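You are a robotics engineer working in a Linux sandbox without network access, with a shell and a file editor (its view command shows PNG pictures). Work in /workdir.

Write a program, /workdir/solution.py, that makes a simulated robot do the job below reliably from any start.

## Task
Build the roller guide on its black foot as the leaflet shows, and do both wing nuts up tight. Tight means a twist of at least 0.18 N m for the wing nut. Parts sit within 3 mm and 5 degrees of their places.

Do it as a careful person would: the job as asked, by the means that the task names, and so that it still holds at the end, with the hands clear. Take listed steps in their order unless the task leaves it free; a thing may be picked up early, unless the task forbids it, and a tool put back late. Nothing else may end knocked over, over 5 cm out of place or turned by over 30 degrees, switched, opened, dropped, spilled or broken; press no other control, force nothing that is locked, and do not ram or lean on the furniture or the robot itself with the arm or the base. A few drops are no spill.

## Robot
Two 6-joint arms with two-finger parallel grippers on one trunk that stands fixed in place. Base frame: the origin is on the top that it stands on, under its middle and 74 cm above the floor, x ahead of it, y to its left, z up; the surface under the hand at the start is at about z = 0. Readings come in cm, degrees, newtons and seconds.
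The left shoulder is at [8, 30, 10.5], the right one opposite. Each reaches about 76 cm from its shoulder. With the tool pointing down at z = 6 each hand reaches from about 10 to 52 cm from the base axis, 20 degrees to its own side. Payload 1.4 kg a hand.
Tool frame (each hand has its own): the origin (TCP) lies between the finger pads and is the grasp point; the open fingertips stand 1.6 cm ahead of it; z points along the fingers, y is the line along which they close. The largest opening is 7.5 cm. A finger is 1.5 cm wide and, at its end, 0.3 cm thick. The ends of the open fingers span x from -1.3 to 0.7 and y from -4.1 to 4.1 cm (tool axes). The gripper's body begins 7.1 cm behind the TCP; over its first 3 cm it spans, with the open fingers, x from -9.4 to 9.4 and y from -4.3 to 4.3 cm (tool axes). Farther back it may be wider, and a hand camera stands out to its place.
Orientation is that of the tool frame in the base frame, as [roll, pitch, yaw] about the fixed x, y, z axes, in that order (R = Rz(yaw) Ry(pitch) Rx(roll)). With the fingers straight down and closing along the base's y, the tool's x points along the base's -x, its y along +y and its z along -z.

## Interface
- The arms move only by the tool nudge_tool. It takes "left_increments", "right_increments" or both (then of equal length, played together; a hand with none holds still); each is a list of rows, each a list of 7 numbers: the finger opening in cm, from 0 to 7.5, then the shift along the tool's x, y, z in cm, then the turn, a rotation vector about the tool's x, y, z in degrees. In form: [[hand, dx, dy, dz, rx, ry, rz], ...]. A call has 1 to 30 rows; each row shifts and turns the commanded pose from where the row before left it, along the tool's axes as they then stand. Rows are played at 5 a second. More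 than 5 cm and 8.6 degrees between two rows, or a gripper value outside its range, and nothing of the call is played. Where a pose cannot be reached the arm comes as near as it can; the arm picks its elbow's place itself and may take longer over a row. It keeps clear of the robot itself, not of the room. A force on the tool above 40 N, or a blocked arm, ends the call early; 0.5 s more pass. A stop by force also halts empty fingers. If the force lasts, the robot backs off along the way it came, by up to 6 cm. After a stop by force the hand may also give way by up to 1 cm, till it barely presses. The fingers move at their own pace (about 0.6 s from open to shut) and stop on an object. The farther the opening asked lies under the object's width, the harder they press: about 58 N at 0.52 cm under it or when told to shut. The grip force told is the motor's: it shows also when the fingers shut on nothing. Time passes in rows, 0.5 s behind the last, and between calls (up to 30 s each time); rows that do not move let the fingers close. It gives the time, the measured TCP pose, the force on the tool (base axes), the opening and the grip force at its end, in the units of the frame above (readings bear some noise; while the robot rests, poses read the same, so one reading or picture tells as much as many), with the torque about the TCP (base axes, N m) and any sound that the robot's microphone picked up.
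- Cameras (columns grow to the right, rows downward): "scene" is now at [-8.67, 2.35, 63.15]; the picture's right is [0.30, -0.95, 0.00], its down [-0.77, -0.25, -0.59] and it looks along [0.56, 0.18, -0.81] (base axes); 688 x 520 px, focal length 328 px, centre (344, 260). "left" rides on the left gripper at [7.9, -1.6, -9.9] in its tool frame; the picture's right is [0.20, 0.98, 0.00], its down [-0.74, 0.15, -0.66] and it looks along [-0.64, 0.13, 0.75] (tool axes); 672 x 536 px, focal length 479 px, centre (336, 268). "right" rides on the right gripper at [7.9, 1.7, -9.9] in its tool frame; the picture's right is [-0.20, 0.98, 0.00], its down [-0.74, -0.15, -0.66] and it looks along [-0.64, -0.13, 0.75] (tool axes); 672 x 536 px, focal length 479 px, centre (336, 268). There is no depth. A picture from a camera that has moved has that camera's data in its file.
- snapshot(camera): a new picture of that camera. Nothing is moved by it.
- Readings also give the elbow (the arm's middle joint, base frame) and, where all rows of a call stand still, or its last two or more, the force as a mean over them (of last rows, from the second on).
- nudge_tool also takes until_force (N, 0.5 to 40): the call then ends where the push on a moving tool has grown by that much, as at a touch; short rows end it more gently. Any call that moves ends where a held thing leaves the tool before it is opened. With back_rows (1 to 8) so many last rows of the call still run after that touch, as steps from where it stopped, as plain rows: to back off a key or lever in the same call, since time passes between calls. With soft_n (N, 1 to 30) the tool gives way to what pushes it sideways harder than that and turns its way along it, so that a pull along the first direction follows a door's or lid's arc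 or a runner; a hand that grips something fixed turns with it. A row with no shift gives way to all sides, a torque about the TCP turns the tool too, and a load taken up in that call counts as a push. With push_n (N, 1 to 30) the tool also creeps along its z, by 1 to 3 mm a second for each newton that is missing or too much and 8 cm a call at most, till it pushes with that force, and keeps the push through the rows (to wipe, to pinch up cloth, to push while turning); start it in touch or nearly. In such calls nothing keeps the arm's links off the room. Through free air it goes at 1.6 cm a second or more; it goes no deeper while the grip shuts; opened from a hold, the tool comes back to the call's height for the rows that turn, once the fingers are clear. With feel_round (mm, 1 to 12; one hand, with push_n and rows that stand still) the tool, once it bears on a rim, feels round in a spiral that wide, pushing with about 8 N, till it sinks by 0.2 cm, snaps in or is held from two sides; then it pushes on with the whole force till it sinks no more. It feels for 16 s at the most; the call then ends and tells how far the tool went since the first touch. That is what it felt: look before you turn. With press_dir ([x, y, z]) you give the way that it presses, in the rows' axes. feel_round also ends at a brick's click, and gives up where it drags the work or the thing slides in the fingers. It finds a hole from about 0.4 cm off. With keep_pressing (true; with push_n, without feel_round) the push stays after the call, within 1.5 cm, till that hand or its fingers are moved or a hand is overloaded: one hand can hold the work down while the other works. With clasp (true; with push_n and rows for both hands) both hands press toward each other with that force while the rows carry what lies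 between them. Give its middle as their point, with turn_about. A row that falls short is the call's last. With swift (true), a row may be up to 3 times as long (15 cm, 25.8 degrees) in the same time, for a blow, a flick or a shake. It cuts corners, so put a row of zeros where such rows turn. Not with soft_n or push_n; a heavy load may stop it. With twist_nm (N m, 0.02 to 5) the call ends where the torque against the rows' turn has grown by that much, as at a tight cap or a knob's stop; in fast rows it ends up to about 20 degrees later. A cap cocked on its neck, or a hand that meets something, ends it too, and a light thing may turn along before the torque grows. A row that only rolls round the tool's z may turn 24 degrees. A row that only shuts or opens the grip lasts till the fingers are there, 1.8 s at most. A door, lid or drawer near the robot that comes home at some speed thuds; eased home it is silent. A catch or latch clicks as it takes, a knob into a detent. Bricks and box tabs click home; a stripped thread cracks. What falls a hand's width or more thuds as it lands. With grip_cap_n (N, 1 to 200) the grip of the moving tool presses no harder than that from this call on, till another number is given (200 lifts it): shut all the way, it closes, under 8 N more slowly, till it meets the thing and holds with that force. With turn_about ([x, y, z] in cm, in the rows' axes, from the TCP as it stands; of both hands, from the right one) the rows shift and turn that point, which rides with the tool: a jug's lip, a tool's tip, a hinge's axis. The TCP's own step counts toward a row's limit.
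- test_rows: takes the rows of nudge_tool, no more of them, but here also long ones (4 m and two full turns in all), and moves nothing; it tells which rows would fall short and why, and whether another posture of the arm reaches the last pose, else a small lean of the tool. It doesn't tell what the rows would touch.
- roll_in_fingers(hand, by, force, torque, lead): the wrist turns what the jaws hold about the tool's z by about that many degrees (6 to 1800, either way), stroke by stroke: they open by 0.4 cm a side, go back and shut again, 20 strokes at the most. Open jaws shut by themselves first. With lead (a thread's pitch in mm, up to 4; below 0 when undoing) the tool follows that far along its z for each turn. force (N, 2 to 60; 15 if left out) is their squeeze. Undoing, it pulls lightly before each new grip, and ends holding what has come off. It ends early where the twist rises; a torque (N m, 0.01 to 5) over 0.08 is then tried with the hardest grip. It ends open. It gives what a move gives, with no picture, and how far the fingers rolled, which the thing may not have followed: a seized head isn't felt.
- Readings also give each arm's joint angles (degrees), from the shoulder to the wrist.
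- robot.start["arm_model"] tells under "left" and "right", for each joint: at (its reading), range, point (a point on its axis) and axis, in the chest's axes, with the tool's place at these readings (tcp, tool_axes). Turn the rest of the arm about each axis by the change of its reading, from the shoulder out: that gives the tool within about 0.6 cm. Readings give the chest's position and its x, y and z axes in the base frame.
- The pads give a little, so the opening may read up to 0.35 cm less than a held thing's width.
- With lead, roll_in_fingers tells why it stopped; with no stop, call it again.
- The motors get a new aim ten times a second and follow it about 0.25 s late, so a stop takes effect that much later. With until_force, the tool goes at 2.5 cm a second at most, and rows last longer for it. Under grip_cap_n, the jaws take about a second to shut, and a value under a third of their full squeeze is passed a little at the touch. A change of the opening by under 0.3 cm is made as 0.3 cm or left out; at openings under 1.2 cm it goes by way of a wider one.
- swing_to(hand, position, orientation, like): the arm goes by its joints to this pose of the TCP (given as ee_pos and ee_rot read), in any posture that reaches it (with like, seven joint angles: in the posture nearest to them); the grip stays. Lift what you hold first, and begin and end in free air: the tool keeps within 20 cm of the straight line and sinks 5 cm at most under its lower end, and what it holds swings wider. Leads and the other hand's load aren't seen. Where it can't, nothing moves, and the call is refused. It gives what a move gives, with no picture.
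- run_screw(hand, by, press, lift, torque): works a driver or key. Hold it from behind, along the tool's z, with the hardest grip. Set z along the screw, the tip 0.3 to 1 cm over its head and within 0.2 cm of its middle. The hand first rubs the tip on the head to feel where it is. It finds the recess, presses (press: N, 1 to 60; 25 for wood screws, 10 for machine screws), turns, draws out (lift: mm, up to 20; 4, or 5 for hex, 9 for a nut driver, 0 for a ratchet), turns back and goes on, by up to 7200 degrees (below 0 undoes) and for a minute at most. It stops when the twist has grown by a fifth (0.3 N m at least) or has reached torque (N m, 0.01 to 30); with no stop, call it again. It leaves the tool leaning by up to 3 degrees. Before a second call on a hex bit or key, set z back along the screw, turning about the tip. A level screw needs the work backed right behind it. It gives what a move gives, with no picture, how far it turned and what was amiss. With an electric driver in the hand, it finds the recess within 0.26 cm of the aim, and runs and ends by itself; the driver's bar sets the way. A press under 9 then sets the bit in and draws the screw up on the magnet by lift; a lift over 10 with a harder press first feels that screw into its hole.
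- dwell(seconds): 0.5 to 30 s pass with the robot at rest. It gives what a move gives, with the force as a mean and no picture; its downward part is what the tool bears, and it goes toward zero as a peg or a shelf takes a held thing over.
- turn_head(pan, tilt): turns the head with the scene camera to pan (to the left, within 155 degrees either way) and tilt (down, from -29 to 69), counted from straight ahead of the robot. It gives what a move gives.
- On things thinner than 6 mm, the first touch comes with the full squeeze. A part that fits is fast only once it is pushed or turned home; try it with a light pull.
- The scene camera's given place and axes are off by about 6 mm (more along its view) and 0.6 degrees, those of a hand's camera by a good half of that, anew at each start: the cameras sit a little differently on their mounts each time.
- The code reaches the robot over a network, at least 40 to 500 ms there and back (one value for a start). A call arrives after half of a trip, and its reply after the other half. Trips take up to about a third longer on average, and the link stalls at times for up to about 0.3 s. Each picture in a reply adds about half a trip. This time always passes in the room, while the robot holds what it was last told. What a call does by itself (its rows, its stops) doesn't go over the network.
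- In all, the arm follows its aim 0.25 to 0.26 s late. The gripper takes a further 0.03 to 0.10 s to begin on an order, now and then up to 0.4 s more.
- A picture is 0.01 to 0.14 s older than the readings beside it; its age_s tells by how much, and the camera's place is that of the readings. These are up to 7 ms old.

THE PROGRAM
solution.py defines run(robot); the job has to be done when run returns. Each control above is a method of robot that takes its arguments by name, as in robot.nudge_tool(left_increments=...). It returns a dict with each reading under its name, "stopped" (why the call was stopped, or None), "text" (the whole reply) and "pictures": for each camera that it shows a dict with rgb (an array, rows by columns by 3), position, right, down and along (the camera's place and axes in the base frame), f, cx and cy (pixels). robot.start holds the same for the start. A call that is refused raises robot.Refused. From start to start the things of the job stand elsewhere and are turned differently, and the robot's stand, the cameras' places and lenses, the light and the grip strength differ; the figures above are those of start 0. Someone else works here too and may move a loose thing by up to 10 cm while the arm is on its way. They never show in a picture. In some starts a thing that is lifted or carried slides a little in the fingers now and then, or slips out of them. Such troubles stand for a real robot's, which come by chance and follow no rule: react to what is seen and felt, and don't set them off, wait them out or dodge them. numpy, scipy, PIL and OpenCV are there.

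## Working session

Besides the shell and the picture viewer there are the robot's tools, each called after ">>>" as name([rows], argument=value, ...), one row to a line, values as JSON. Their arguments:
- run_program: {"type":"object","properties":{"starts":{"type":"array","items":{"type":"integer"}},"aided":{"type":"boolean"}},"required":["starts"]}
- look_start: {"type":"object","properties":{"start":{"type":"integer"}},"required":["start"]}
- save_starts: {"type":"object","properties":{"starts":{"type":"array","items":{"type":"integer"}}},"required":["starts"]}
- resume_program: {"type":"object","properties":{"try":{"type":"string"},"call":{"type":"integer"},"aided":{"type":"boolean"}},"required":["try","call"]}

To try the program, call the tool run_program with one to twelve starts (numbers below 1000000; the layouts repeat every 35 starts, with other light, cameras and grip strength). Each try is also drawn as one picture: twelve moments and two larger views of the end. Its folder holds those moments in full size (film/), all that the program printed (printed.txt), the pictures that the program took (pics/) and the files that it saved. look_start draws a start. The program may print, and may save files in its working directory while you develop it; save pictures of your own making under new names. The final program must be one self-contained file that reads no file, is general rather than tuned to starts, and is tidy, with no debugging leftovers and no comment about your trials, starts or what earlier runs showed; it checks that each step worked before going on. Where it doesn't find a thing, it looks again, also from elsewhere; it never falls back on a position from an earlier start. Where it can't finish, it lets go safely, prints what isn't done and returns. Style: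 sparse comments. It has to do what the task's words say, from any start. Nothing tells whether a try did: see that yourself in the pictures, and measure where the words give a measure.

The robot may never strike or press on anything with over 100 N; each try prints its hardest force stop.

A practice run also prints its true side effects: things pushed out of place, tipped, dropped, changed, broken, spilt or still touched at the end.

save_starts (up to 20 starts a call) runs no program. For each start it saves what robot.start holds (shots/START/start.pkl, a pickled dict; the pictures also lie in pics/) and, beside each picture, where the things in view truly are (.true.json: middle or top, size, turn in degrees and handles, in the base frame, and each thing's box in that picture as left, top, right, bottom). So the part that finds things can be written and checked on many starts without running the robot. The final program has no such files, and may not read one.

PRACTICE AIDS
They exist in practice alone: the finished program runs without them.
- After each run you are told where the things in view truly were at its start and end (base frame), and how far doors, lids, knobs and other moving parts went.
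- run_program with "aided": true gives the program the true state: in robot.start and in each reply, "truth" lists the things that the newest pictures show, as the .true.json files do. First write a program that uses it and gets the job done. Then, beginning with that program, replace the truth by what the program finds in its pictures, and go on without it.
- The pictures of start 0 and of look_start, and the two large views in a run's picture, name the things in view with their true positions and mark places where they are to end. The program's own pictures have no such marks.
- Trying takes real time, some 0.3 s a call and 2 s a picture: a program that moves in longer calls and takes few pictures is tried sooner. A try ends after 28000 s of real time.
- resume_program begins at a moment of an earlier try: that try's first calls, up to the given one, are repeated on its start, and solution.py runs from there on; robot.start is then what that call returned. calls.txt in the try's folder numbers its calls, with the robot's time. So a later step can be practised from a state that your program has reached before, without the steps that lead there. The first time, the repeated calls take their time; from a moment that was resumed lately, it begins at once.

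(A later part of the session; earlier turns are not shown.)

```bash
cd /workdir; cat dev/src/h_spot.py dev/src/i_plan.py
```

```text
# ---------------------------------------------------------------- finding things

HOLDERS = ("stand", "board", "tray")
ROUND = ("axle", "washer", "bush", "roller", "spacer")
NESTS = {"stand": ("axle", [(x, 0, 0.4) for x in STAND_HOLES]),
         "board": ("washer", [(x, -3, 1.7) for x in BOARD_PEGS]),
         "tray": ("spacer", [(x, 0, 0.8) for x in TRAY_PEGS])}
DECKS = {"foot": FOOT_TOP, "stand": 2.2, "board": 0.8, "tray": 0.8}
Sighting = namedtuple("Sighting", "merit kind pose")


def postures(kind):
    """The ways a thing can rest, each as (pose, the yaws worth trying)."""
    radius, _, length = SHAPES[kind].corners.max(0)
    lying = frame((-length / 2, 0, radius)) @ hinge(1, np.pi / 2)
    half = np.arange(0, 180, 12) * DEG
    if kind == "nut":
        return [(np.eye(4), half), (frame((0, 0.85, 0.68)) @ hinge(0, 100 * DEG), np.r_[half, half + np.pi])]
    if kind == "axle":
        return [(lying, half)]
    if kind in ROUND:
        return [(np.eye(4), np.zeros(1))] + [(lying, half)] * (kind != "washer")
    return [(np.eye(4), np.arange(0, 180, 6) * DEG)]


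def clouds(kind, pose):
    return [apply(pose, solid.corners) for solid in SHAPES[kind].solids]


def over(thing, pose, point):
    """Whether a point lies above the foot or a holder."""
    return np.all(np.abs(apply(inverse(pose), point[None])[0, :2]) < SHAPES[thing].corners.max(0)[:2])


def find_leaflet(picture):
    """The likeliest pose of the leaflet in a scene picture, and its merit."""
    red, blue, light = np.moveaxis(picture.colour - picture.wood, -1, 0)
    woody = ((np.abs(red) < 0.06) & (np.abs(blue) < 0.06) & (light > -0.5)).astype(np.float32)
    edges = (np.hypot(*(norm(slope) for slope in picture.slopes)) > 5 * picture.faint).astype(np.float32)
    printed = np.minimum(cv2.GaussianBlur(edges, (0, 0), 2.5) / 0.4, 1) * (1 - woody)

    def on_sheet(across, heights):
        return np.array([(0.58 * z, y, z) for y in across for z in heights])

    across, heights = np.linspace(-19, 19, 9), np.linspace(2, 24.5, 7)
    cues = ((on_sheet(across, heights), printed, 2), (on_sheet((-24.5, 24.5), heights), printed, -1),
            (on_sheet(across, [0.9]), woody, -1), (on_sheet(across, [0]) - 1.5 * X, woody, 1))
    tries = np.mgrid[20:90:2.5, -60:61:3, -70:71:7].reshape(3, -1).T
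    for step in (1, 0.3, 0):
        poses = inverse(picture.pose) @ frame(tries * (1, 1, 0)) @ hinge(2, tries[:, 2] * DEG)
        merits = sum(weight * sample(image, picture.project(apply(poses, points))).mean(1)
                     for points, image, weight in cues)
        best = tries[merits.argmax()]
        tries = best + step * np.mgrid[-3:3:9j, -3:3:9j, -7:7:9j].reshape(3, -1).T
    return merits.max(), standing(*best[:2], 0, best[2] * DEG)


def locate_leaflet(pictures):
    """The leaflet's pose from the picture that shows it best, drawn to its edges."""
    (_, pose), picture = max(((find_leaflet(picture), picture) for picture in pictures), key=lambda entry: entry[0][0])
    shape, cov = SHAPES["leaflet"], np.diag(slack(2.5, 0.3, 1.0, 4) ** 2)
    expected = inverse(picture.pose) @ pose
    guesses = search(picture, shape, expected, cov, np.ones(picture.size[::-1], np.float32), np.random.default_rng(0))
    fit = max((Fit(picture, shape, expected, cov, [], guess) for _, guess in guesses + [(0, expected)]),
              key=lambda fit: fit.score)
    pose = picture.pose @ fit.pose if fit.score > 0.5 else pose
    return standing(*pose[:2, 3], 0, heading(pose))


def swollen(mask, cells):
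    disc = cv2.getStructuringElement(cv2.MORPH_ELLIPSE, (2 * cells + 1,) * 2)
    return cv2.dilate(mask.astype(np.uint8), disc) > 0


class TopView:
    """A picture laid onto the table's plane, in which things are spotted by their silhouettes."""

    CELL = 0.15

    def __init__(self, picture, camera, low, high, screens=()):
        self.eye, self.low = camera[:3, 3], np.asarray(low, float)
        cells = np.dstack(np.meshgrid(*(np.arange(a, b, self.CELL) for a, b in zip(low, high)), [0.0]))
        seen = apply(inverse(camera), cells)
        pixels = picture.project(seen)
        self.shown = picture.inside(pixels, 0) & (seen[..., 2] > 2)
        for solid, to_solid in screens:
            self.shown[self.shown] = ~solid.hides(apply(to_solid, seen[self.shown]), to_solid[:3, 3], 0.25)
        colour = sample(picture.colour - picture.wood.astype(np.float32), pixels)
        change = colour
        for scale in ((0.08, 0.08, 0.5), (0.05, 0.06, 0.2)):
            woody = (norm(change / scale) < 1) & self.shown
            weight = woody[..., None].astype(np.float32)
            sums = cv2.blur(np.dstack([colour * weight, weight]), (45, 45))
            change = colour - sums[..., :3] / (sums[..., 3:] + 0.02)
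        red, blue, light = np.moveaxis(change, -1, 0)
        self.odd = (norm(change / (0.06, 0.07, 0.22)) > 1) | ~self.shown
        self.blue = blue - red > 0.48
        self.orange = (red > 0.15) & (red > -0.55 * blue)
        self.gold = (blue < -0.14) & ~self.orange
        self.black = (light < -0.55) & (blue > 0.05) & ~swollen(self.blue, 2)
        self.grey = self.odd & ~swollen(self.blue | self.orange | self.gold, 2)
        self.white = self.odd & (light > -0.05) & ~self.gold
        self.ground, self.dim = ~self.odd | self.blue, light < -0.8

    def cells(self, points):
        reach = self.eye[2] / np.maximum(self.eye[2] - points[..., 2:], 3)
        return ((self.eye + (points - self.eye) * reach)[..., :2] - self.low) / self.CELL

    def paint(self, canvas, clouds, corner=0, grow=0):
        """Draw the silhouettes of clouds of points."""
        for points in clouds:
            hull = cv2.convexHull((16 * (self.cells(points) - corner)).astype(np.int32))
            cv2.fillConvexPoly(canvas, hull, 1, shift=4)
            if grow:
                cv2.polylines(canvas, [hull], True, 1, int(2 * grow / self.CELL), shift=4)
        return canvas

    def silhouette(self, clouds, grow=0):
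        return self.paint(np.zeros(self.shown.shape, np.uint8), clouds, grow=grow) > 0

    def hide(self, clouds, grow):
        self.shown &= ~self.silhouette(clouds, grow)

    def hide_robot(self, clouds, grow):
        """Leave out a part of the robot; what is orange there belongs to a thing close by."""
        robot = self.silhouette(clouds, grow)
        self.shown &= ~robot | self.orange
        self.ground |= robot & swollen(self.orange, 11)

    def place(self, cell, height):
        """The point at a height that is seen in front of a cell."""
        return self.eye + (np.r_[self.low + self.CELL * cell, 0] - self.eye) * (1 - height / self.eye[2])

    def matches(self, kind, mask, cell, scope, decks):
        """For each way a thing may rest near a cell, how much of a mask it explains, and the sighting."""
        shape = SHAPES[kind]
        rim = int(max(0.6, 0.25 * shape.radius) / self.CELL)
        for rest, yaws in postures(kind):
            middle = apply(rest, shape.middle[None])[0, 2]
            deck = max([DECKS[thing] for thing, pose in decks
                        if over(thing, pose, self.place(cell, DECKS[thing] + middle))], default=0)
            spot = frame(self.place(cell, deck + middle) - middle * Z)
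            half = int(norm(self.cells(apply(spot @ rest, shape.corners)) - cell).max() * 1.15) + rim
            size = (2 * (half + scope) + 1,) * 2
            shown, filled = (cv2.getRectSubPix(np.pad(image, 1).view(np.uint8), size, (cell + 1).tolist(), None, cv2.CV_32F)
                             for image in (self.shown, mask & self.shown))
            for yaw in yaws:
                pose = spot @ hinge(2, yaw) @ rest
                stamp = self.paint(np.zeros((2 * half + 1,) * 2, np.float32), clouds(kind, pose), cell - half)
                hits, area, near = (cv2.matchTemplate(image, pattern, cv2.TM_CCORR) for image, pattern in
                                    ((filled, stamp), (shown, stamp), (filled, np.float32(swollen(stamp, rim)))))
                merits = hits / (np.maximum(area, 0.5 * area + 0.4 * stamp.sum()) + near - hits)
                _, merit, _, best = cv2.minMaxLoc(merits)
                shift = self.place(cell + best - scope, deck + middle) - self.place(cell, deck + middle)
                merit -= 0.07 * (lean(rest) > 1)
                yield merit ** 2 * hits[best[::-1]], Sighting(merit, kind, frame(shift) @ pose)

    def spot(self, kinds, seeds, mask, areas, least, decks=()):
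        """Things that fill the mask around those blobs of seeds whose area lies in a range."""
        _, labels, stats, _ = cv2.connectedComponentsWithStats((seeds & self.shown).view(np.uint8))
        sizes = stats[:, 4] * self.CELL ** 2
        found = []
        for label in np.flatnonzero((sizes > areas[0]) & (sizes < areas[1])):
            blob = (labels == label) & seeds
            around = swollen(blob, 11) & ~swollen(blob, 5)
            if self.ground[around].mean() < 0.55 or blob[[0, -1]].any() or blob[:, [0, -1]].any():
                continue
            while (blob & self.shown).sum() * self.CELL ** 2 > areas[0]:
                cells = np.argwhere(blob & self.shown)[:, ::-1]
                cell, scope = cells.mean(0).round(), int(0.3 * np.ptp(cells, axis=0).max()) + 8
                matches = [match for kind in kinds for match in self.matches(kind, mask, cell, scope, decks)]
                _, best = max(matches, key=lambda match: match[0])
                covered = self.silhouette(clouds(best.kind, best.pose), 0.45)
                if best.merit < least or not (covered & blob & self.shown).any():
                    break
                found.append(best)
                blob &= ~covered
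                if best.kind not in DECKS:
                    self.shown &= ~covered
        return found

    def big_things(self):
        """The foot and the holders."""
        laden = swollen(self.blue | self.gold | self.orange, 2)
        found = self.spot(["foot"], self.black, self.odd & ~self.blue, (30, 400), 0.6)
        found += self.spot(HOLDERS, self.blue, laden, (20, 500), 0.5)
        for k, (merit, kind, pose) in enumerate(found):
            if kind == "board":
                pose = max(pose, pose @ hinge(2, np.pi), key=lambda T: self.gold[self.silhouette(
                    [apply(T @ frame(nest), SHAPES["washer"].corners) for nest in NESTS[kind][1]])].sum())
                found[k] = Sighting(merit, kind, pose)
        return found

    def parts(self, decks, close=False):
        """The parts on the table and on the decks, each given as (kind, pose). Steel on a deck shows only from close."""
        found = []
        for thing, pose in decks:
            if thing == "foot" and close:
                cells = self.silhouette(clouds(thing, pose), 0.3)
                self.ground |= cells
                self.grey &= ~(cells & swollen(self.dim, 1))
                self.hide(clouds(thing, pose)[1:] + [apply(pose, circle(0.75, FOOT_TOP, x)) for x in SOCKETS], 0.15)
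            kind, nests = NESTS.get(thing, (None, ()))
            for nest in nests:
                cloud = clouds(kind, pose @ frame(nest))
                cells = self.silhouette(cloud) & self.shown
                filling = self.gold if kind == "washer" else self.odd & ~self.blue
                merit = filling[cells].sum() / (cells.sum() + 20)
                if merit > (0.3 if thing == "tray" else 0.15):
                    found.append(Sighting(merit, kind, pose @ frame(nest)))
                    self.hide(cloud, 0.45)
        turned = ~swollen(~swollen(self.orange | self.white, 4), 3)
        found += self.spot(["roller", "bush"], self.orange, turned, (0.8, 40), 0.4, decks)
        found += self.spot(["washer"], self.gold, self.gold, (2, 20), 0.45, decks)
        for thing, pose in decks if not close else ():
            self.hide(clouds(thing, pose), 0.75)
        found += self.spot(["rail"], self.grey, self.grey, (20, 150), 0.55)
        return found + self.spot(["spacer", "nut", "axle"], self.grey, self.grey, (1.1, 25), 0.45, decks)
# ---------------------------------------------------------------- choosing grasps

# A seat's heights: the top of its pin, the narrow mouth, where the part is let go and where it rests.
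Seat = namedtuple("Seat", "kind x top mouth release rest")
SEATS = ([Seat("axle", x, FOOT_TOP, FOOT_TOP, 0.45, 0.4) for x in SOCKETS]
         + [Seat("washer", x, 5.8, 5.8, 4.4, 1.6) for x in SOCKETS]
         + [Seat("bush", x, 5.8, 5.8, 4.0, 1.9) for x in SOCKETS]
         + [Seat("roller", x, 5.8, 4.7, 3.4, 1.9) for x in SOCKETS]
         + [Seat("spacer", x, STUD_TOP, STUD_TOP, 5.0, 1.6) for x in STUDS]
         + [Seat("rail", 0.0, STUD_TOP, STUD_TOP, 4.8, 4.8)]
         + [Seat("nut", x, STUD_TOP, STUD_TOP, 6.1, 6.0) for x in STUDS])
# For each part: how high on it the pads lie, how much higher for a leaning hand, and its width there.
GRIPS = {"axle": (3.7, 1.0, 0.8), "washer": (-0.2, 0, 2.4), "bush": (1.3, 0.9, 1.4), "roller": (1.0, 0.9, 3.2),
         "spacer": (1.6, 1.0, 1.3), "rail": (0.9, 0, 3.0), "nut": (0.55, 0, 1.3)}
# How much wider than a part the fingers open, and what that costs.
PLAYS = ((1.6, 0), (0.8, 2), (OPEN, 4))
OVER_PINS, NUT_OPENING = 7.6, 5.0
PRESS, TWIST = 20.0, 0.55
SPINS = np.arange(0, 360, 15) * DEG
TILTS = np.r_[-65:45:5, 45:66:2.5] * DEG
STROKE_TILTS = np.array([0, 6, -6, 12, -12]) * DEG
Transfer = namedtuple("Transfer", "cost arm flip grasp width opening goal relay")
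Stroke = namedtuple("Stroke", "ease tilt low high")


def upright(pose):
    return lean(pose) < 45 * DEG


def flips(kind, pose):
    """The frames in which a part looks alike; a lying tube can be stood on either end."""
    if kind not in ROUND or upright(pose):
        return [np.eye(4)]
    return [np.eye(4), frame(SHAPES[kind].corners[:, 2].max() * Z) @ hinge(0, np.pi)]


def at_rest(kind, pose):
    """The pose in which a part settles that is let go just over the table."""
    rest, axis = (np.eye(4), 0) if upright(pose) else (postures(kind)[-1][0], 2)
    settled = hinge(2, np.arctan2(*pose[1::-1, axis]) - np.arctan2(*rest[1::-1, axis])) @ rest
    middle = SHAPES[kind].middle[None]
    return frame((apply(pose, middle) - apply(settled, middle))[0] * (1, 1, 0)) @ settled


def flat_washer(kind, pose):
    """Whether a part is so thin and lies so that the finger tips must touch what it lies on."""
    return kind == "washer" and pose[2, 3] < FOOT_TOP + 0.05


def grasps(kind, pose, tilt, along):
    """Tool poses in a part's frame that pinch it with level jaws and tilted fingers; and the width."""
    height, higher, width = GRIPS[kind]
    spins = SPINS if kind in ROUND else np.array([0, np.pi])
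    if not upright(pose):
        spins = np.arctan2(-pose[2:3, 1], -pose[2:3, 0]) + np.pi * (tilt > 0)
        tilt += np.pi / 2 - np.pi * (tilt > 0)
        if kind == "nut":
            height, width = 1.3, 3.2
    height += higher * np.clip(abs(tilt) / (15 * DEG) - 2.3, 0, 1.1)
    tools = pose @ frame((along, 0, height)) @ pointing(spins, tilt) @ frame(-PAD)
    floor = apply(pose, SHAPES[kind].corners)[:, 2].min() + 0.13
    if kind == "washer":
        floor = floor - 0.15 if flat_washer(kind, pose) else 0
    lift = (floor - apply(tools, finger_corners(width))[..., 2].min(1)).clip(0)
    return inverse(pose) @ raised(tools, lift)[lift < 0.7], width


def above(tools, height):
    """Tool poses higher up, and drawn back the more, the more they lean."""
    return frame(height * (Z - 0.25 * tools[..., :3, 2] * (1, 1, 0))) @ tools


def awkwardness(arm, q):
    """A cost for postures that twist the wrist or lie near the end of a joint's range."""
    room = arm.room(q)
    costs = (q[..., 4] / (60 * DEG)) ** 2 + (q[..., 5] / (120 * DEG)) ** 2 + (2 - room / (6 * DEG)).clip(0) ** 2
    return np.where(room > 2.5 * DEG, costs, np.inf)


def cheapest(arm, stages, opening, obstacles, doubt=0.0, bound=np.inf):
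    """Of several ways, each a row of tool poses from low to high, the index and cost of the best.

    Doubt shuffles them.
    """
    best = None
    if stages.size:
        q = arm.reach(stages)
        costs = awkwardness(arm, q).max(1) + doubt * np.random.default_rng(int(100 * doubt)).random(len(q))
        for k in np.argsort(costs):
            if costs[k] >= bound:
                break
            space = clearance(arm, q[k], opening, obstacles).min()
            cost = costs[k] + 1.5 * max(2.2 - space, 0) ** 2 + 10 * max(SNUG - space, 0)
            if space > -0.3 and cost < bound:
                best, bound = k, cost
    return best, bound


def seat_poses(foot, seat):
    """The poses in which a part may be let go at its seat."""
    return foot @ standing(seat.x, 0, seat.release) @ hinge(2, SPINS[::12] if seat.kind == "rail" else SPINS)


def putting(goals, grasp):
    """For each goal, the tool's poses at it, part way up and clear of the pins."""
    heights = np.outer(np.maximum(OVER_PINS - goals[:, 2, 3], 2.5), (0, 0.4, 1))
    return raised((goals @ grasp)[:, None], heights)


def turning(arm, foot, x, height, yaws, tilt):
    """The postures that hold a nut at a height on a stud, with the hand at some yaws."""
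    place = apply(foot, np.array([(x, 0, height + GRIPS["nut"][0])]))[0]
    return arm.reach(frame(place) @ pointing(yaws, tilt) @ frame(-PAD))


def plan_stroke(arm, foot, x, obstacles, tilts, least):
    """The tilt with which a hand can give the nut on a stud half a turn, and its least and greatest yaw."""
    stud = apply(foot, x * X[None])[0] - arm.base
    bearing = np.arctan2(stud[1], stud[0])
    yaws, best = bearing + np.arange(-130, 131, 5) * DEG, None
    for tilt in tilts if norm(stud[:2]) < 48 else ():
        q, higher = (turning(arm, foot, x, height, yaws, tilt) for height in (6.2, 7.4))
        ease = np.minimum(arm.room(q), arm.room(higher)) / (8 * DEG)
        free = ease > 0
        space = np.minimum(clearance(arm, q[free], NUT_OPENING, obstacles),
                           self_gap(arm, q + arm.pushing(q, PAD, -PRESS * Z), 0)[free])
        ease[free] = np.minimum(ease[free], 0.4 + 2 * (space - SNUG))
        windows = np.lib.stride_tricks.sliding_window_view(ease, 38).min(1).clip(max=0.8)
        k = np.argmax(windows - 0.02 * np.abs(yaws[:len(windows)] + np.pi / 2 - bearing))
        if windows[k] > (best.ease + 0.1 if best else least):
            spare = np.argmin(np.r_[ease[k:], 0] > min(least, 0.3)) - 1
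            best = Stroke(windows[k], tilt, yaws[k], yaws[k + spare])
        if best and best.ease > 0.7:
            break
    return best


def best_transfer(arms, kind, pose, goals, obstacles, doubt=0.0, bound=np.inf):
    """The best way to take a part from a pose to one of its goals, or None.

    Each arm comes with the cost of putting it to work and the tilts that it may use.
    """
    def slant(tilt):
        return abs(tilt) if upright(pose) == upright(goals[0]) else max(abs(tilt), np.pi / 2 - abs(tilt))

    best = None
    options = [(switch + (slant(tilt) / (40 * DEG)) ** 2 + abs(along) / 2 + unusual, arm, tilt, along, play)
               for arm, switch, tilts in arms for tilt in tilts if slant(tilt) < 66 * DEG
               for play, unusual in PLAYS for along in ((0, 2, -2) if kind == "rail" else (0,))]
    options.sort(key=lambda option: option[0])
    for (cost, arm, tilt, along, play), flip in itertools.product(options, flips(kind, pose)):
        if cost >= bound:
            break
        holds, width = grasps(kind, pose @ flip, tilt, along)
        tools = pose @ flip @ holds
        opening = min(width + play, OPEN)
        k, taking = cheapest(arm, np.stack([tools, above(tools, 2), above(tools, 5)], 1), opening,
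                             obstacles[arm], doubt, bound - cost)
        if k is not None:
            j, giving = cheapest(arm, putting(goals, holds[k]), width + 1.4, obstacles[arm], 0, bound - cost - taking)
            if j is not None:
                bound = cost + taking + giving
                best = Transfer(bound, arm, flip, holds[k], width, opening, goals[j], False)
    return best
```

```bash
cd /workdir; cat dev/src/j_bench.py
```

```text
# ---------------------------------------------------------------- the bench

HEAD_SWEEPS = ([(45, 55), (0, 55), (-45, 55)], [(25, 48), (-20, 48), (70, 62), (-75, 66)])
GOOD = {"nut": 0.5, "leaflet": 0.5}
TRIES = 3
NUDGE, SHOVE = slack(0.25, 0.01, 0.1, 2), slack(1.2, 0.01, 0.1, 8)


def good(body, fit):
    return fit.score > GOOD.get(body.kind, 0.6)


def vague(kind, pose, error):
    """The uncertainty of a thing that is known by its silhouette."""
    return slack(error, yaw=30 if kind == "nut" else 12 if not upright(pose) else 0 if kind in ROUND else 5)


def merged(sightings):
    """One sighting for each group that shows the same thing, with the merits added up."""
    groups = []
    for sighting in sorted(sightings, key=lambda s: -s.merit):
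        reach = 5.0 if sighting.kind in DECKS else 2.4
        group = next((g for g in groups if TINTS[g[0].kind] == TINTS[sighting.kind]
                      and norm(centre(g[0]) - centre(sighting)) < reach), None)
        group.append(sighting) if group else groups.append([sighting])
    for group in groups:
        parties = ([s for s in group if s.kind == leader.kind and upright(s.pose) == upright(leader.pose)]
                   for leader in group)
        party = max(parties, key=lambda members: sum(s.merit ** 3 for s in members))
        shift = np.mean([centre(s) for s in party], 0) - centre(party[0])
        yield Sighting(sum(s.merit for s in party), party[0].kind, frame(shift * (1, 1, 0)) @ party[0].pose)


def centre(sighting):
    return apply(sighting.pose, SHAPES[sighting.kind].middle[None])[0]


class Bench:
    """The things on the table as far as they are known, and the ways of looking at them."""

    def __init__(self, robot):
        self.robot, self.belief = robot, Belief()
        self.arms = left, right = [Arm(robot, name, self.belief) for name in ("left", "right")]
        left.twin, right.twin = right, left
        self.bodies, self.built, self.calibrated = [], [], []
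        self.foot = self.leaflet = None
        self.surveys = 0
        for arm in self.arms:
            jaws = self.add("jaws", np.eye(4), slack(0.02, 0.02, 0.1, 0.1), arm)
            view = View(robot.start, arm)
            fit = view.measure(jaws, [])
            if fit.score > 0.3:
                self.belief.update(view.relative(jaws), fit)
            self.forget(jaws)

    def add(self, kind, pose, sigmas, holder=None, trust=0.0):
        self.bodies.append(Body(self.belief, kind, pose, sigmas, holder, trust))
        return self.bodies[-1]

    def forget(self, body):
        for child in [other for other in self.bodies if other.holder is body]:
            self.forget(child)
        if body in self.bodies:
            self.bodies.remove(body)
            self.belief.spare.append(body.part)

    def loose(self):
        """The holders and the parts that are neither built in nor held."""
        kept = [self.foot, self.leaflet] + self.built + [arm.load for arm in self.arms]
        return [body for body in self.bodies if body not in kept]

    def obstacles(self, mover, *ignored):
        """Points on the things and on the other arm; with no mover, on all of the robot's stand."""
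        points = [apply(body.pose(), BACKDROP if body is self.leaflet else body.shape.skin)
                  for body in self.bodies if body not in ignored and body.holder not in self.arms]
        points += [COLUMN + arm.base * (1, 1, 0) for arm in self.arms if arm is not mover]
        return np.vstack(points + [TRUNK] * (mover is None))

    # ------------------------------------------------------------ moving

    def travel(self, arm, goal, grip=None):
        """Go to a posture, over the things on the table."""
        opening, obstacles = max(arm.opening, grip or 0), self.obstacles(arm)
        path, margin = route(arm, arm.q, goal, opening, obstacles)
        if margin < -0.3:
            ends = [np.r_[q[0], HIGH[1:]] for q in (arm.q, goal)]
            legs = [route(arm, a, b, opening, obstacles) for a, b in zip([arm.q] + ends, ends + [goal])]
            if min(leg[1] for leg in legs) > margin:
                path, margin = np.vstack([leg[0] for leg in legs]), min(leg[1] for leg in legs)
        if margin < -0.3:
            say('route margin', margin)
        self.move(arm, path, 3.5, grip=grip)

    def move(self, arm, path, pace, grip=None):
        if not arm.follow(path, pace, grip):
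            raise Setback(f"the {arm.name} arm was stopped: {arm.stopped}")

    def rise(self, arm, height, pace=1.5):
        """Lift the hand, swerving where it cannot go straight up."""
        start = arm.pose()
        for back in (0, 0.25, -0.25, 0.6, -0.6, 1.2):
            way = height * (Z - back * unit((start[:3, 3] - arm.base) * (1, 1, 0)))
            path = arm.line(raised(start, min(height, 2.0)), frame(way) @ start)
            if (arm.room(path).min() > min(arm.room(arm.q), 2 * DEG) - DEG and path[:, 2].min() > 30 * DEG
                    and self_gap(arm, path, arm.opening).min() > min(self_gap(arm, arm.q, arm.opening) - 0.2, 0.3)):
                break
        else:
            path = arm.lowered(arm.q, np.zeros((1, 3)), start[2, 3] + height)
        self.move(arm, path, pace)

    def park(self, arm):
        parked = PARKED * (np.sign(arm.base[1]), 1, 1, 1, 1, 1)
        if norm(arm.q - parked) > 10 * DEG:
            high = np.r_[arm.q[0], HIGH[1:]]
            rise = route(arm, arm.q, high, arm.opening, self.obstacles(arm))[0] if self.bodies else high
            self.move(arm, np.vstack([rise, np.r_[parked[0], HIGH[1:]], parked]), 4.0)

    # ------------------------------------------------------------ the scene camera

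    def survey(self):
        """Find everything anew, with the arms out of the way."""
        for arm in self.arms:
            self.park(arm)
        pictures = []
        for pan, tilt in HEAD_SWEEPS[self.surveys % 2]:
            self.robot.turn_head(pan=pan, tilt=tilt)
            pictures.append(Picture(self.robot.snapshot(camera="scene")["pictures"]["scene"]))
        self.surveys += 1
        if not self.leaflet:
            self.leaflet = self.add("leaflet", locate_leaflet(pictures), slack(1.2, 0.05, 0.5, 2), trust=1)
        for body in self.loose():
            self.forget(body)
        tops = [self.table_in(picture) for picture in pictures]
        bigs = [[s for s in top.big_things() if self.on_bench(centre(s))] for top in tops]
        decks = {s.kind: s for s in sorted(merged(sum(bigs, [])), key=lambda s: s.merit)}.values()
        for deck in decks:
            self.enter(deck._replace(merit=deck.merit / len(tops)), 1.1)
        if not self.foot:
            raise Lost("the foot was not seen")
        parts = []
        for top, own in zip(tops, bigs):
            own = dict(next((s for s in own if s.kind == deck.kind and norm(centre(s) - centre(deck)) < 4), deck)[1:]
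                       for deck in decks)
            foot = nearest_twin(own.get("foot", self.foot.pose()), self.foot.pose())
            top.hide([cloud for body in self.built for cloud in clouds(body.kind, foot @ body.local())], 0.9)
            parts += [s for s in top.parts(own.items()) if self.on_bench(centre(s))]
        for part in sorted(merged(parts), key=lambda s: -s.merit):
            self.enter(part._replace(merit=part.merit / len(tops)), 1.1)
        say('survey', *['%s(%.0f,%.0f)%.1f' % (b.kind[:3], *b.middle()[:2], b.trust) for b in self.bodies])

    def table_in(self, picture):
        top = TopView(picture, picture.pose, (-25, -70), (88, 85))
        for arm in self.arms:
            top.hide_robot(arm_clouds(arm, arm.q, arm.opening), 1.2)
        top.hide_robot([solid.corners for solid in POLE], 1.5)
        top.hide([apply(self.leaflet.pose(), np.array(leaflet(18)))], 1.0)
        return top

    def on_bench(self, place):
        behind = apply(inverse(self.leaflet.pose()), place[None])[0, 0]
        return -68 < behind < 16 and min(norm(place - arm.base) for arm in self.arms) < 75

    def enter(self, sighting, error):
        """Take a sighting into the list of things."""
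        trust, kind, pose = sighting
        if kind == "foot":
            if not self.foot:
                far_end_first = pose if pose[:2, 0] @ (self.arms[0].base - pose[:3, 3])[:2] > 0 else pose @ hinge(2, np.pi)
                self.foot = self.add(kind, far_end_first, slack(error, yaw=4), trust=trust)
            elif not self.foot.trust or norm(centre(sighting) - self.foot.middle()) < 15:
                pose = nearest_twin(pose, self.foot.pose())
                if norm(gap(pose, self.foot.pose()) * (1, 1, 0, 0, 0, 12)) > 3.5:
                    self.foot.reset(pose, slack(1.6, yaw=6))
            return
        for holder in self.bodies:
            nested, nests = NESTS.get(holder.kind, (None, ()))
            for nest in nests if nested == kind and upright(pose) else ():
                if norm(pose[:3, 3] - apply(holder.pose(), np.array([nest]))[0]) < 2.2 and abs(pose[2, 3] - nest[2]) < 0.1:
                    for twin in [b for b in self.bodies if b.holder is holder and norm(b.local()[:3, 3] - nest) < 1]:
                        self.forget(twin)
                    return self.add(kind, frame(nest), slack(0.1, 0.02, 1.0 if kind == "axle" else 0.2), holder, trust)
        if trust < 0.35 and any(body.trust > trust and norm(apply(body.pose(), body.shape.skin) - centre(sighting)).min()
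                                < 1.6 for body in self.loose() if body.kind not in DECKS or pose[2, 3] < 0.75):
            return
        body = self.add(kind, pose, vague(kind, pose, error), trust=trust)
        if kind in NESTS and sum(part.kind == NESTS[kind][0] for part in self.built) < len(NESTS[kind][1]):
            for nest in NESTS[kind][1]:
                self.enter(Sighting(GUESSED, NESTS[kind][0], body.pose() @ frame(nest)), error)
        return body

    # ------------------------------------------------------------ the hand cameras

    def look(self, arm):
        return View(self.robot.snapshot(camera=arm.name), arm)

    def track(self, view, body, *drifts, wary=False):
        """Learn from a body in a picture; if it fits badly, allow that it has drifted. Gives the fit."""
        fit, drifted = view.measure(body, self.bodies), None
        for rank, drift in enumerate(drifts, 1):
            if fit.score < 0.78 or (wary and rank == 1):
                other = view.measure(body, self.bodies, drift)
                if other.score > max(fit.score + 0.07 * rank, 0.45) and other.length > 0.6 * fit.length:
                    fit, drifted = other, drift
        before = body.local()
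        if fit.score > 0.45 and (body.trust >= SURE or good(body, fit)):
            if drifted is not None:
                body.loosen(drifted)
            self.belief.update(view.relative(body), fit)
            body.trust = SURE
        note(body, fit, before, drifted)
        return fit

    def look_round(self, view, part, radius=13.0):
        """Make sure of the things that stand near a part; the large ones come first."""
        place = part.middle()
        near = [body for body in self.loose() + [self.foot, self.leaflet] if body is not part and (
            body is part.holder or norm(apply(body.pose(), body.shape.skin) - place).min() < radius)]
        doubtful = []
        for body in sorted(near, key=lambda body: (body is not part.holder, -body.shape.radius)):
            if body.kind in DECKS or body.trust < SURE:
                fit = self.track(view, body, *[NUDGE] * (body.kind in DECKS))
                if body.trust < SURE and fit.share > 0.7 and body.kind in GRIPS and not body.holder:
                    doubtful.append(body)
        return doubtful

    def sightings(self, view, place):
        """The loose parts that a hand camera sees around a place."""
        top = TopView(view, view.camera(), place[:2] - 17, place[:2] + 17, view.gripper())
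        decks = [(body.kind, body.pose()) for body in self.bodies if body.kind in DECKS]
        top.hide([apply(self.leaflet.pose(), np.array(leaflet(18)))], 1.0)
        top.hide_robot([solid.corners + arm.base * (1, 1, 0) for arm in self.arms for solid in ARM_BASE], 1.0)
        top.hide_robot([POLE[0].corners], 1.0)
        top.hide([cloud for body in self.built for cloud in clouds(body.kind, body.pose())], 0.3)
        return [s for s in top.parts(decks, close=True) if self.on_bench(centre(s))]

    def spot(self, view, place):
        """Enter the parts around a place, in exchange for those that were vaguely known. Gives the sure ones."""
        sure = []
        for sighting in self.sightings(view, place):
            twins = [body for body in self.loose() if TINTS[body.kind] == TINTS[sighting.kind]
                     and norm(body.middle() - centre(sighting)) < 2.8]
            if all(twin.trust < SURE for twin in twins):
                for twin in twins:
                    self.forget(twin)
                say('spotted', sighting.kind, centre(sighting), sighting.merit)
                body = self.enter(sighting._replace(merit=1 + sighting.merit), 0.7 if view.arm in self.calibrated else 2.5)
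                if not body.holder:
                    self.reconsider(view, body)
                if good(body, self.track(view, body)):
                    sure.append(body)
                else:
                    body.failures = min([twin.failures for twin in twins], default=TRIES)
        return sure

    def reconsider(self, view, part):
        """A part may stand otherwise than was thought, or on another level; keep what fits the picture best."""
        def rating(fit):
            return fit.score * min(1, fit.length / 120)

        best, place, eye = rating(view.measure(part, self.bodies, SHOVE)), part.middle(), view.camera()[:3, 3]
        if best > 0.88:
            return
        levels = {0} | {DECKS[body.kind] for body in self.bodies if body.kind in DECKS
                        and norm(apply(body.pose(), body.shape.skin) - place).min() < 4}
        poses = [part.pose()] + [standing(*place[:2])] * (not upright(part.pose()) and part.kind != "axle")
        poses += [s.pose for s in self.sightings(view, place) if s.kind == part.kind and norm(centre(s) - place) < 3.5]
        others = [body for body in self.bodies if body is not part]
        for pose, level in itertools.product(poses, levels):
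            middle = apply(pose, part.shape.middle[None])[0]
            rise = level - apply(pose, part.shape.corners)[:, 2].min()
            pose = frame((eye - middle) * rise / (eye - middle)[2]) @ pose
            rival = self.add(part.kind, pose, vague(part.kind, pose, 0.6))
            fit = view.measure(rival, others)
            self.forget(rival)
            say('   rival', level, upright(pose), '%.2f against %.2f' % (rating(fit), best))
            if rating(fit) > max(best + 0.04, 0.6):
                best = rating(fit)
                part.reset(pose, vague(part.kind, pose, 0.6))

    def viewpoints(self, arm, place, count):
        """Postures, unlike one another, from which the hand camera sees a place."""
        bearing = np.arctan2(*(place - arm.base)[1::-1])
        yaw, pitch, distance = np.array(list(itertools.product(
            (0, 45, -45, 80, -80), (10, 0, 25, 40, 55, -15, -30), (24, 20, 29, 36)))).T
        sight = unit(arm.nominal_mount[:3, 2] + 0.3 * Z + 0.1 * X)
        q = arm.reach(frame(place) @ pointing(bearing + yaw * DEG, pitch * DEG)
                      @ frame(-arm.nominal_mount[:3, 3] - np.outer(distance, sight)))
        free = (arm.room(q) > 4 * DEG) & (apply(arm.true(q), hand_corners(arm, OPEN))[..., 2].min(1) > 8.5)
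        space = np.zeros(len(q))
        space[free] = clearance(arm, q[free], OPEN, self.obstacles(arm))
        costs = np.abs(pitch) / 90 + (distance - 24).clip(0) / 12 + (pitch < 0) * 0.5 + 2 * (3.2 - space).clip(0)
        q, costs, chosen = q[space > 1.6], costs[space > 1.6], []
        for _ in range(min(count, len(q))):
            apart = np.min([norm(q - other) for other in chosen], 0) if chosen else -awkwardness(arm, q)
            chosen.append(q[np.argmax(apart - costs - 99 * (apart == 0) * bool(chosen))])
        for _ in range(len(chosen)):
            yield chosen.pop(int(np.argmin(norm(np.array(chosen) - arm.q)) if _ else 0))

    def make_way(self, arm):
        for other in self.arms:
            if other is not arm:
                self.park(other)

    def ready(self, arm, part):
        """Clear the way for an arm; at its first use, learn its errors by looking at a thing from all round."""
        self.make_way(arm)
        if arm not in self.calibrated:
            mark = self.foot if norm(self.foot.middle() - arm.base) < 56 else part
            seen = 0
            for q in self.viewpoints(arm, mark.middle() * (1, 1, 0.5), 7):
                self.travel(arm, q, OPEN)
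                view = self.look(arm)
                seen += good(mark, self.track(view, mark, SHOVE))
            if seen < 3:
                raise Lost(f"the {mark.kind} is not where it was seen")
            self.calibrated.append(arm)
```

```bash
cd /workdir; sed -n 1,330p dev/src/k_job.py
```

```text
# ---------------------------------------------------------------- moving parts about

PINCHED = np.array([0.06, 0.03, 0.06, 0.6 * DEG, 1.3 * DEG, 0.6 * DEG])
SLID = np.array([0.1, 0.01, 0.1, 0.3 * DEG, 6 * DEG, 0.3 * DEG])
DEPTH_DOUBT = {"spacer": 0.04, "roller": 0.08}
EASY = 7.0


class Handler(Bench):
    """Takes parts up and sets them down."""

    def __init__(self, robot):
        super().__init__(robot)
        self.stale, self.doubt = True, 0.0

    def recover(self):
        """Get the hands up out of whatever they were doing."""
        for arm in self.arms:
            if not arm.load and arm.grip == 0:
                arm.relax()
                arm.set_grip(min(arm.opening + 1.4, OPEN))
            lowest = arm.pose()[2, 3] - (5.5 if arm.load else 1.6)
            if lowest < OVER_PINS - 1:
                self.rise(arm, min(OVER_PINS - lowest, 6.0))

    def holds(self, arm):
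        return arm.opening > max(arm.load.width - 0.42, 0.3)

    def stock(self, kind):
        return [body for body in self.loose() if body.kind == kind and body.failures < TRIES]

    def candidate(self, kind):
        """The part to go for: a sure and near one, or failing that a thing of its colour."""
        if not self.stock(kind) and self.doubt:
            self.search(kind, self.hiding_places())
        parts = self.stock(kind) or [body for body in self.loose() if TINTS[body.kind] == TINTS[kind]
                                     and body.trust < 0.6 and not body.holder and body.failures < TRIES]
        if not parts:
            raise Lost(f"no {kind} was seen")
        return min(parts, key=lambda body: norm(body.middle() - self.arms[0].base) / 100
                   - min(body.trust, 0.3) * 4 + body.failures)

    def hiding_places(self):
        """Places with the number of sides to look from: the scene camera's blind spots, later all the bench."""
        foot, eye = self.foot.middle() * (1, 1, 0), np.array(self.robot.start["pictures"]["scene"]["position"])
        yield foot, 4
        for arm in self.arms:
            for reach, sides in ((15, 3), (28, 1)):
                yield (arm.base + reach * unit((arm.base - eye) * (1, 1, 0))) * (1, 1, 0), sides
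        grid = filter(self.on_bench, np.mgrid[-8:75:17, -55:65:17, 0:1].reshape(3, -1).T if self.doubt > 1.5 else ())
        for place in sorted(grid, key=lambda place: (place[1] < -15, norm(place - foot))):
            yield place, 1

    def search(self, kind, places):
        """Look at places, each from so many sides, till one more part of a kind is found. False if none is."""
        wanted = len(self.stock(kind)) + 1
        for place, sides in places:
            arms = sorted(self.arms, key=lambda arm: norm(place - arm.base) - 20 * (arm in self.calibrated))
            arm = next((arm for arm in arms if list(self.viewpoints(arm, place, 1))), arms[0])
            for q in self.viewpoints(arm, place, sides):
                self.make_way(arm)
                self.travel(arm, q, OPEN)
                view = self.look(arm)
                self.track(view, self.foot, NUDGE)
                self.spot(view, place)
                if len(self.stock(kind)) >= wanted:
                    return True
        return False

    def choices(self):
        """The arms, each with the cost of putting it to work."""
        return [(arm, 0.7 * (arm not in self.calibrated) + 0.8 * arm.parked()) for arm in self.arms]

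    def stroke(self, arm, foot, x, tilts=STROKE_TILTS, least=0.4):
        return plan_stroke(arm, foot, x, self.obstacles(arm, self.foot, *self.built), tilts, least)

    def plan(self, part, seat):
        """How to take a part to its seat, or else to a free place from which that is more easily done."""
        obstacles, best = {arm: self.obstacles(arm, part) for arm in self.arms}, None
        for rest, arms, goals in self.stations(part, seat, obstacles):
            transfer = best_transfer(arms, part.kind, part.pose(), goals, obstacles, self.doubt,
                                     best.cost - rest if best else np.inf)
            if transfer:
                best = transfer._replace(cost=transfer.cost + rest, relay=rest > 0)
            if best and best.cost < EASY + self.doubt + rest:
                break
        return best

    def stations(self, part, seat, obstacles):
        """Where a part may go: to its seat, to stand elsewhere, or to lie so that it can be stood up.

        Gives the cost of what is then left to do, the arms for the move, and the goals.
        """
        def handy(pose, arms, goals, bound):
            return len(goals) and best_transfer(arms, part.kind, pose, goals, obstacles, bound=bound)

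        def stands(spot):
            yaws, twins = ([0], SPINS) if part.kind in ROUND else (SPINS[:12:2], SPINS[::12])
            return np.reshape([pose @ hinge(2, twins) for pose in spot @ hinge(2, yaws)
                               if part.kind != "axle" and handy(pose, fitters, seats, 5.5)], (-1, 4, 4))

        foot, lying = self.foot.pose(), not upright(part.pose())
        seats = seat_poses(foot, seat)
        takers = fitters = [(arm, cost, TILTS) for arm, cost in self.choices()]
        if seat.kind == "nut":
            strokes = {arm: self.stroke(arm, foot, seat.x, least=0.3) for arm in self.arms}
            fitters = [(arm, cost, [strokes[arm].tilt]) for arm, cost in self.choices() if strokes[arm]]
        yield 0, fitters, seats
        spots = []
        for spot in self.free_places(part, [fitter[0] for fitter in fitters]):
            spots.append((spot, stands(spot)))
            if len(spots[-1][1]):
                yield 2.5, takers, spots[-1][1]
        for spot, goals in spots[:4] * lying:
            arms, goals = (fitters, seats) if part.kind == "axle" else (takers, goals)
            poses = [pose for pose in spot @ hinge(2, SPINS[::2]) @ postures(part.kind)[-1][0]
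                     if handy(pose, arms, goals, EASY - 0.5)]
            if poses:
                yield 8.0, takers, np.array(poses)

    def free_places(self, part, fitters):
        """Some free places on the table, handy both from a part and for the arms that would fit it."""
        known = [body.middle() for body in self.bodies] + [arm.base for arm in self.arms]
        hull = ConvexHull(np.array(known)[:, :2]).equations
        places = np.mgrid[8:56:2.5, -40:50:2.5, 0:1].reshape(3, -1).T
        room = KDTree(self.obstacles(None, part) * (1, 1, 0)).query(places)[0] - part.shape.radius
        free = (room > 2.0) & ((places[:, :2] @ hull[:, :2].T + hull[:, 2]).max(1) < -2)
        taker = min(self.arms, key=lambda arm: norm(part.middle() - arm.base))
        for arm in fitters:
            reach = [norm((places - one.base)[:, :2]) for one in (arm, taker)]
            costs = (np.abs(reach[0] - 31) - 6).clip(0) + 0.7 * (reach[1] - 38).clip(0) + 1.5 * (6 - room).clip(0)
            costs = np.where(free, costs + 0.1 * norm(places - part.middle()), np.inf)
            for _ in range(4):
                k = costs.argmin()
                if costs[k] < np.inf:
                    yield standing(*places[k], np.arctan2(*(places[k] - arm.base)[1::-1]))
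                    costs[norm(places - places[k]) < 6] = np.inf

    def fetch(self, seat):
        """Take up a part for a seat, or move one nearer."""
        part = self.candidate(seat.kind)
        part.failures += 1
        transfer = self.plan(part, seat) if part.kind == seat.kind else None
        say('plan', part.kind, part.middle(), *show(transfer))
        for _ in range(4):
            arm = transfer.arm if transfer else min(self.arms, key=lambda arm: norm(part.middle() - arm.base))
            self.ready(arm, part)
            if transfer:
                self.hover(part, transfer)
            else:
                for q in self.viewpoints(arm, part.middle(), 1):
                    self.travel(arm, q, OPEN)
            part = self.inspect(arm, part, seat.kind)
            transfer = self.plan(part, seat)
            say('replan', *show(transfer))
            if not transfer:
                raise Setback(f"no way to take the {part.kind}")
            step = gap(above(part.pose() @ transfer.flip @ transfer.grasp, 5), arm.pose())
            if transfer.arm is arm and norm(step[:3]) < 2.5 and norm(step[3:]) < 20 * DEG:
                break
        else:
            raise Setback(f"the {part.kind} could not be approached")
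        part.reframe(transfer.flip)
        self.clasp(part, transfer)
        self.lift(part, transfer)
        if transfer.relay:
            self.set_down(arm, transfer.goal)

    def hover(self, part, transfer):
        goal = transfer.arm.reach(above(part.pose() @ transfer.flip @ transfer.grasp, 5))
        self.travel(transfer.arm, goal, transfer.opening)

    def inspect(self, arm, part, kind):
        """Make sure of a part under the hand, or find one of the wanted kind nearby."""
        view, place = self.look(arm), part.middle()
        doubtful = self.look_round(view, part)
        if not part.holder:
            self.reconsider(view, part)
        found = good(part, self.track(view, part, NUDGE if part.holder else SHOVE))
        if not found and part.holder and not good(part.holder, view.measure(part.holder, self.bodies)):
            raise Lost(f"the {part.holder.kind} is not where it was seen")
        for body in doubtful + [part] * (not found):
            self.forget(body)
        sure = [part] * bool(found) + (self.spot(view, place) if doubtful or not found else [])
        sure = [body for body in sure if body.kind == kind]
        if not sure:
            raise Setback(f"no {kind} where one was expected")
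        return min(sure, key=lambda body: norm(body.middle() - place))

    def clasp(self, part, transfer):
        """Go down round a part and shut the fingers on it."""
        def tool():
            return part.pose() @ transfer.grasp

        def go_down(goal, height):
            if norm(goal[:3, 3] - arm.base) < 45:
                return self.move(arm, arm.line(above(goal, height), goal), 1.0)
            q, level = arm.reach(goal), apply(goal, PAD[None])[0, 2]
            self.move(arm, arm.lowered(arm.q, PAD[None], level + 4), 1.5)
            arm.edge_to(arm.lowered(q, PAD[None], level + 3))
            self.move(arm, arm.lowered(arm.q, PAD[None], level), 0.6)

        arm, offset, height = transfer.arm, np.zeros(3), 2.5
        if arm.grip != transfer.opening:
            arm.set_grip(transfer.opening)
        for _ in range(3):
            go_down(frame(offset) @ tool(), height)
            if self.track(self.look(arm), part, NUDGE, SHOVE).score < 0.35:
                raise Setback(f"the {part.kind} is not between the fingers")
            miss = (arm.pose() - tool())[:3, 3]
            say('at grasp', gap(arm.pose(), tool())[:3] * 10)
            if norm(miss / (0.35, 0.35, 0.22)) < 1:
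                break
            offset, height = -0.5 * unit(miss) * min(norm(miss), 0.4), 1.0 + norm(miss)
        if flat_washer(part.kind, part.pose()):
            self.move(arm, arm.lowered(arm.q, np.zeros((1, 3)), tool()[2, 3] - 0.4), 0.3)
        arm.set_grip(0)
        say('shut', arm.opening, arm.force)
        if not -0.45 < arm.opening - transfer.width < (0.9 if part.kind == "rail" else 0.25):
            raise Lost(f"the fingers did not close on the {part.kind}")

    def lift(self, part, transfer):
        """Lift a part, which the pads have centred and set square; how far off the camera it is stays in doubt."""
        arm, pads = transfer.arm, frame(PAD)
        miss = gap(part.pose() @ transfer.grasp @ pads, arm.pose() @ pads) * (1, 0, 1, 0, 1, 0)
        held = pads @ small(miss) @ inverse(transfer.grasp @ pads)
        sight = unit(apply(held, part.shape.middle[None])[0] - arm.nominal_mount[:3, 3]) * (1, 0, 1)
        part.reset(held, np.vstack([np.diag(PINCHED), np.r_[sight * DEPTH_DOUBT.get(part.kind, 0.18), 0, 0, 0]]), arm)
        arm.load, part.width = part, min(transfer.width, arm.opening + 0.15)
        self.rise(arm, 4)
        self.check_load(arm, self.look(arm))
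        say('in hand', gap(part.local(), inverse(transfer.grasp)) * [10, 10, 10, 57.3, 57.3, 57.3])

    def check_load(self, arm, view):
        """Follow a held part, which may have slid down between the pads."""
        if not self.holds(arm):
            raise Setback(f"the {arm.load.kind} slipped out")
        slide = np.vstack([np.diag(SLID), np.r_[arm.pose()[2, :3] * (0.4, 0, 0.4), 0, 0, 0]])
        self.track(view, arm.load, slide, np.vstack([2.5 * slide, np.diag(slack(0.4, 0.4, 8, 8) * (1, 0.1, 1, 1, 1, 1))]), wary=True)

    def let_go(self, arm, pose, sigmas, holder=None):
        part, arm.load = arm.load, None
        arm.set_grip(arm.opening + 1.5)
        part.reset(pose, sigmas, holder)
        return part

    def set_down(self, arm, goal):
        part = arm.load
        self.travel(arm, arm.reach(raised(goal, 4) @ inverse(part.local())))
        view = self.look(arm)
        self.check_load(arm, view)
        self.look_round(view, part)
        self.move(arm, arm.line(*(raised(goal, z) @ inverse(part.local()) for z in (1.0, -0.2))), 0.6)
        say('set down', part.pose()[:3, 3], arm.force)
        self.let_go(arm, at_rest(part.kind, part.pose()), slack(0.3, yaw=0 if part.kind in ROUND and upright(goal) else 6))
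        part.failures = -1
        self.rise(arm, 4)

    def put_aside(self, arm):
        """Set a held part down wherever there is room."""
        part, obstacles = arm.load, self.obstacles(arm)
        for spot, rest in itertools.product(self.free_places(part, [arm]), (np.eye(4), postures(part.kind)[-1][0])):
            rolls = SPINS if part.kind in ROUND and not upright(rest) else np.zeros(1)
            goals = (spot @ hinge(2, SPINS)[:, None] @ rest @ hinge(2, rolls)).reshape(-1, 4, 4)
            depth = -apply(goals @ inverse(part.local()), finger_corners(part.width))[..., 2].min(1)
            goals = raised(goals, depth.clip(0))[depth < 0.9]
            k, _ = cheapest(arm, raised((goals @ inverse(part.local()))[:, None], np.array([0, 4])),
                            part.width + 1.4, obstacles)
            if k is not None:
                return self.set_down(arm, goals[k])
        raise Setback(f"no room to set the {part.kind} down")


# ---------------------------------------------------------------- the job

PATIENCE = 6
OFFSETS = np.array([(0, 0), (0.2, 0), (-0.2, 0), (0.4, 0), (0.05, 0.2), (0.05, -0.2), (-0.4, 0), (0, 0)])
STIRS = (1.3, 1.8, 2.2, 2.5, 2.8, 2.0)


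class Job(Handler):
    def vacant(self):
        return [seat for seat in SEATS if seat not in [part.seat for part in self.built]]

    def nuts(self):
        return [part for part in self.built if part.kind == "nut"]

    def build(self):
        """Work till all is done; after a setback, begin the step anew and a little differently."""
        setbacks = 0
        for _ in range(120):
            try:
                if setbacks:
                    self.recover()
                for arm in self.arms:
                    if arm.load and not self.holds(arm):
                        self.retrieve(arm)
                if self.stale:
                    self.survey()
                    self.stale = False
                if not self.step():
                    return
                setbacks = 0
                keep(self)
            except (Setback, self.robot.Refused) as setback:
                say('SETBACK', setback)
                setbacks += 1
                self.stale |= isinstance(setback, Lost)
                if setbacks > PATIENCE:
                    raise
            self.doubt = 0.6 * setbacks
        raise Setback("too many setbacks")

    def step(self):
        """Do the next thing. False when nothing is left."""
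        seat = next(iter(self.vacant()), None)
        holder = next((arm for arm in self.arms if arm.load), None)
        nut = min(self.nuts(), key=lambda nut: (nut.tight, nut.tested), default=None)
        if holder:
            self.insert(holder, seat)
        elif nut and not (nut.tight and (seat or nut.tested)):
            self.screw(nut)
        elif seat:
            if seat.kind == "nut":
                self.make_room()
            self.fetch(seat)
            for arm in self.arms:
                if arm.load:
                    self.insert(arm, seat)
        else:
```

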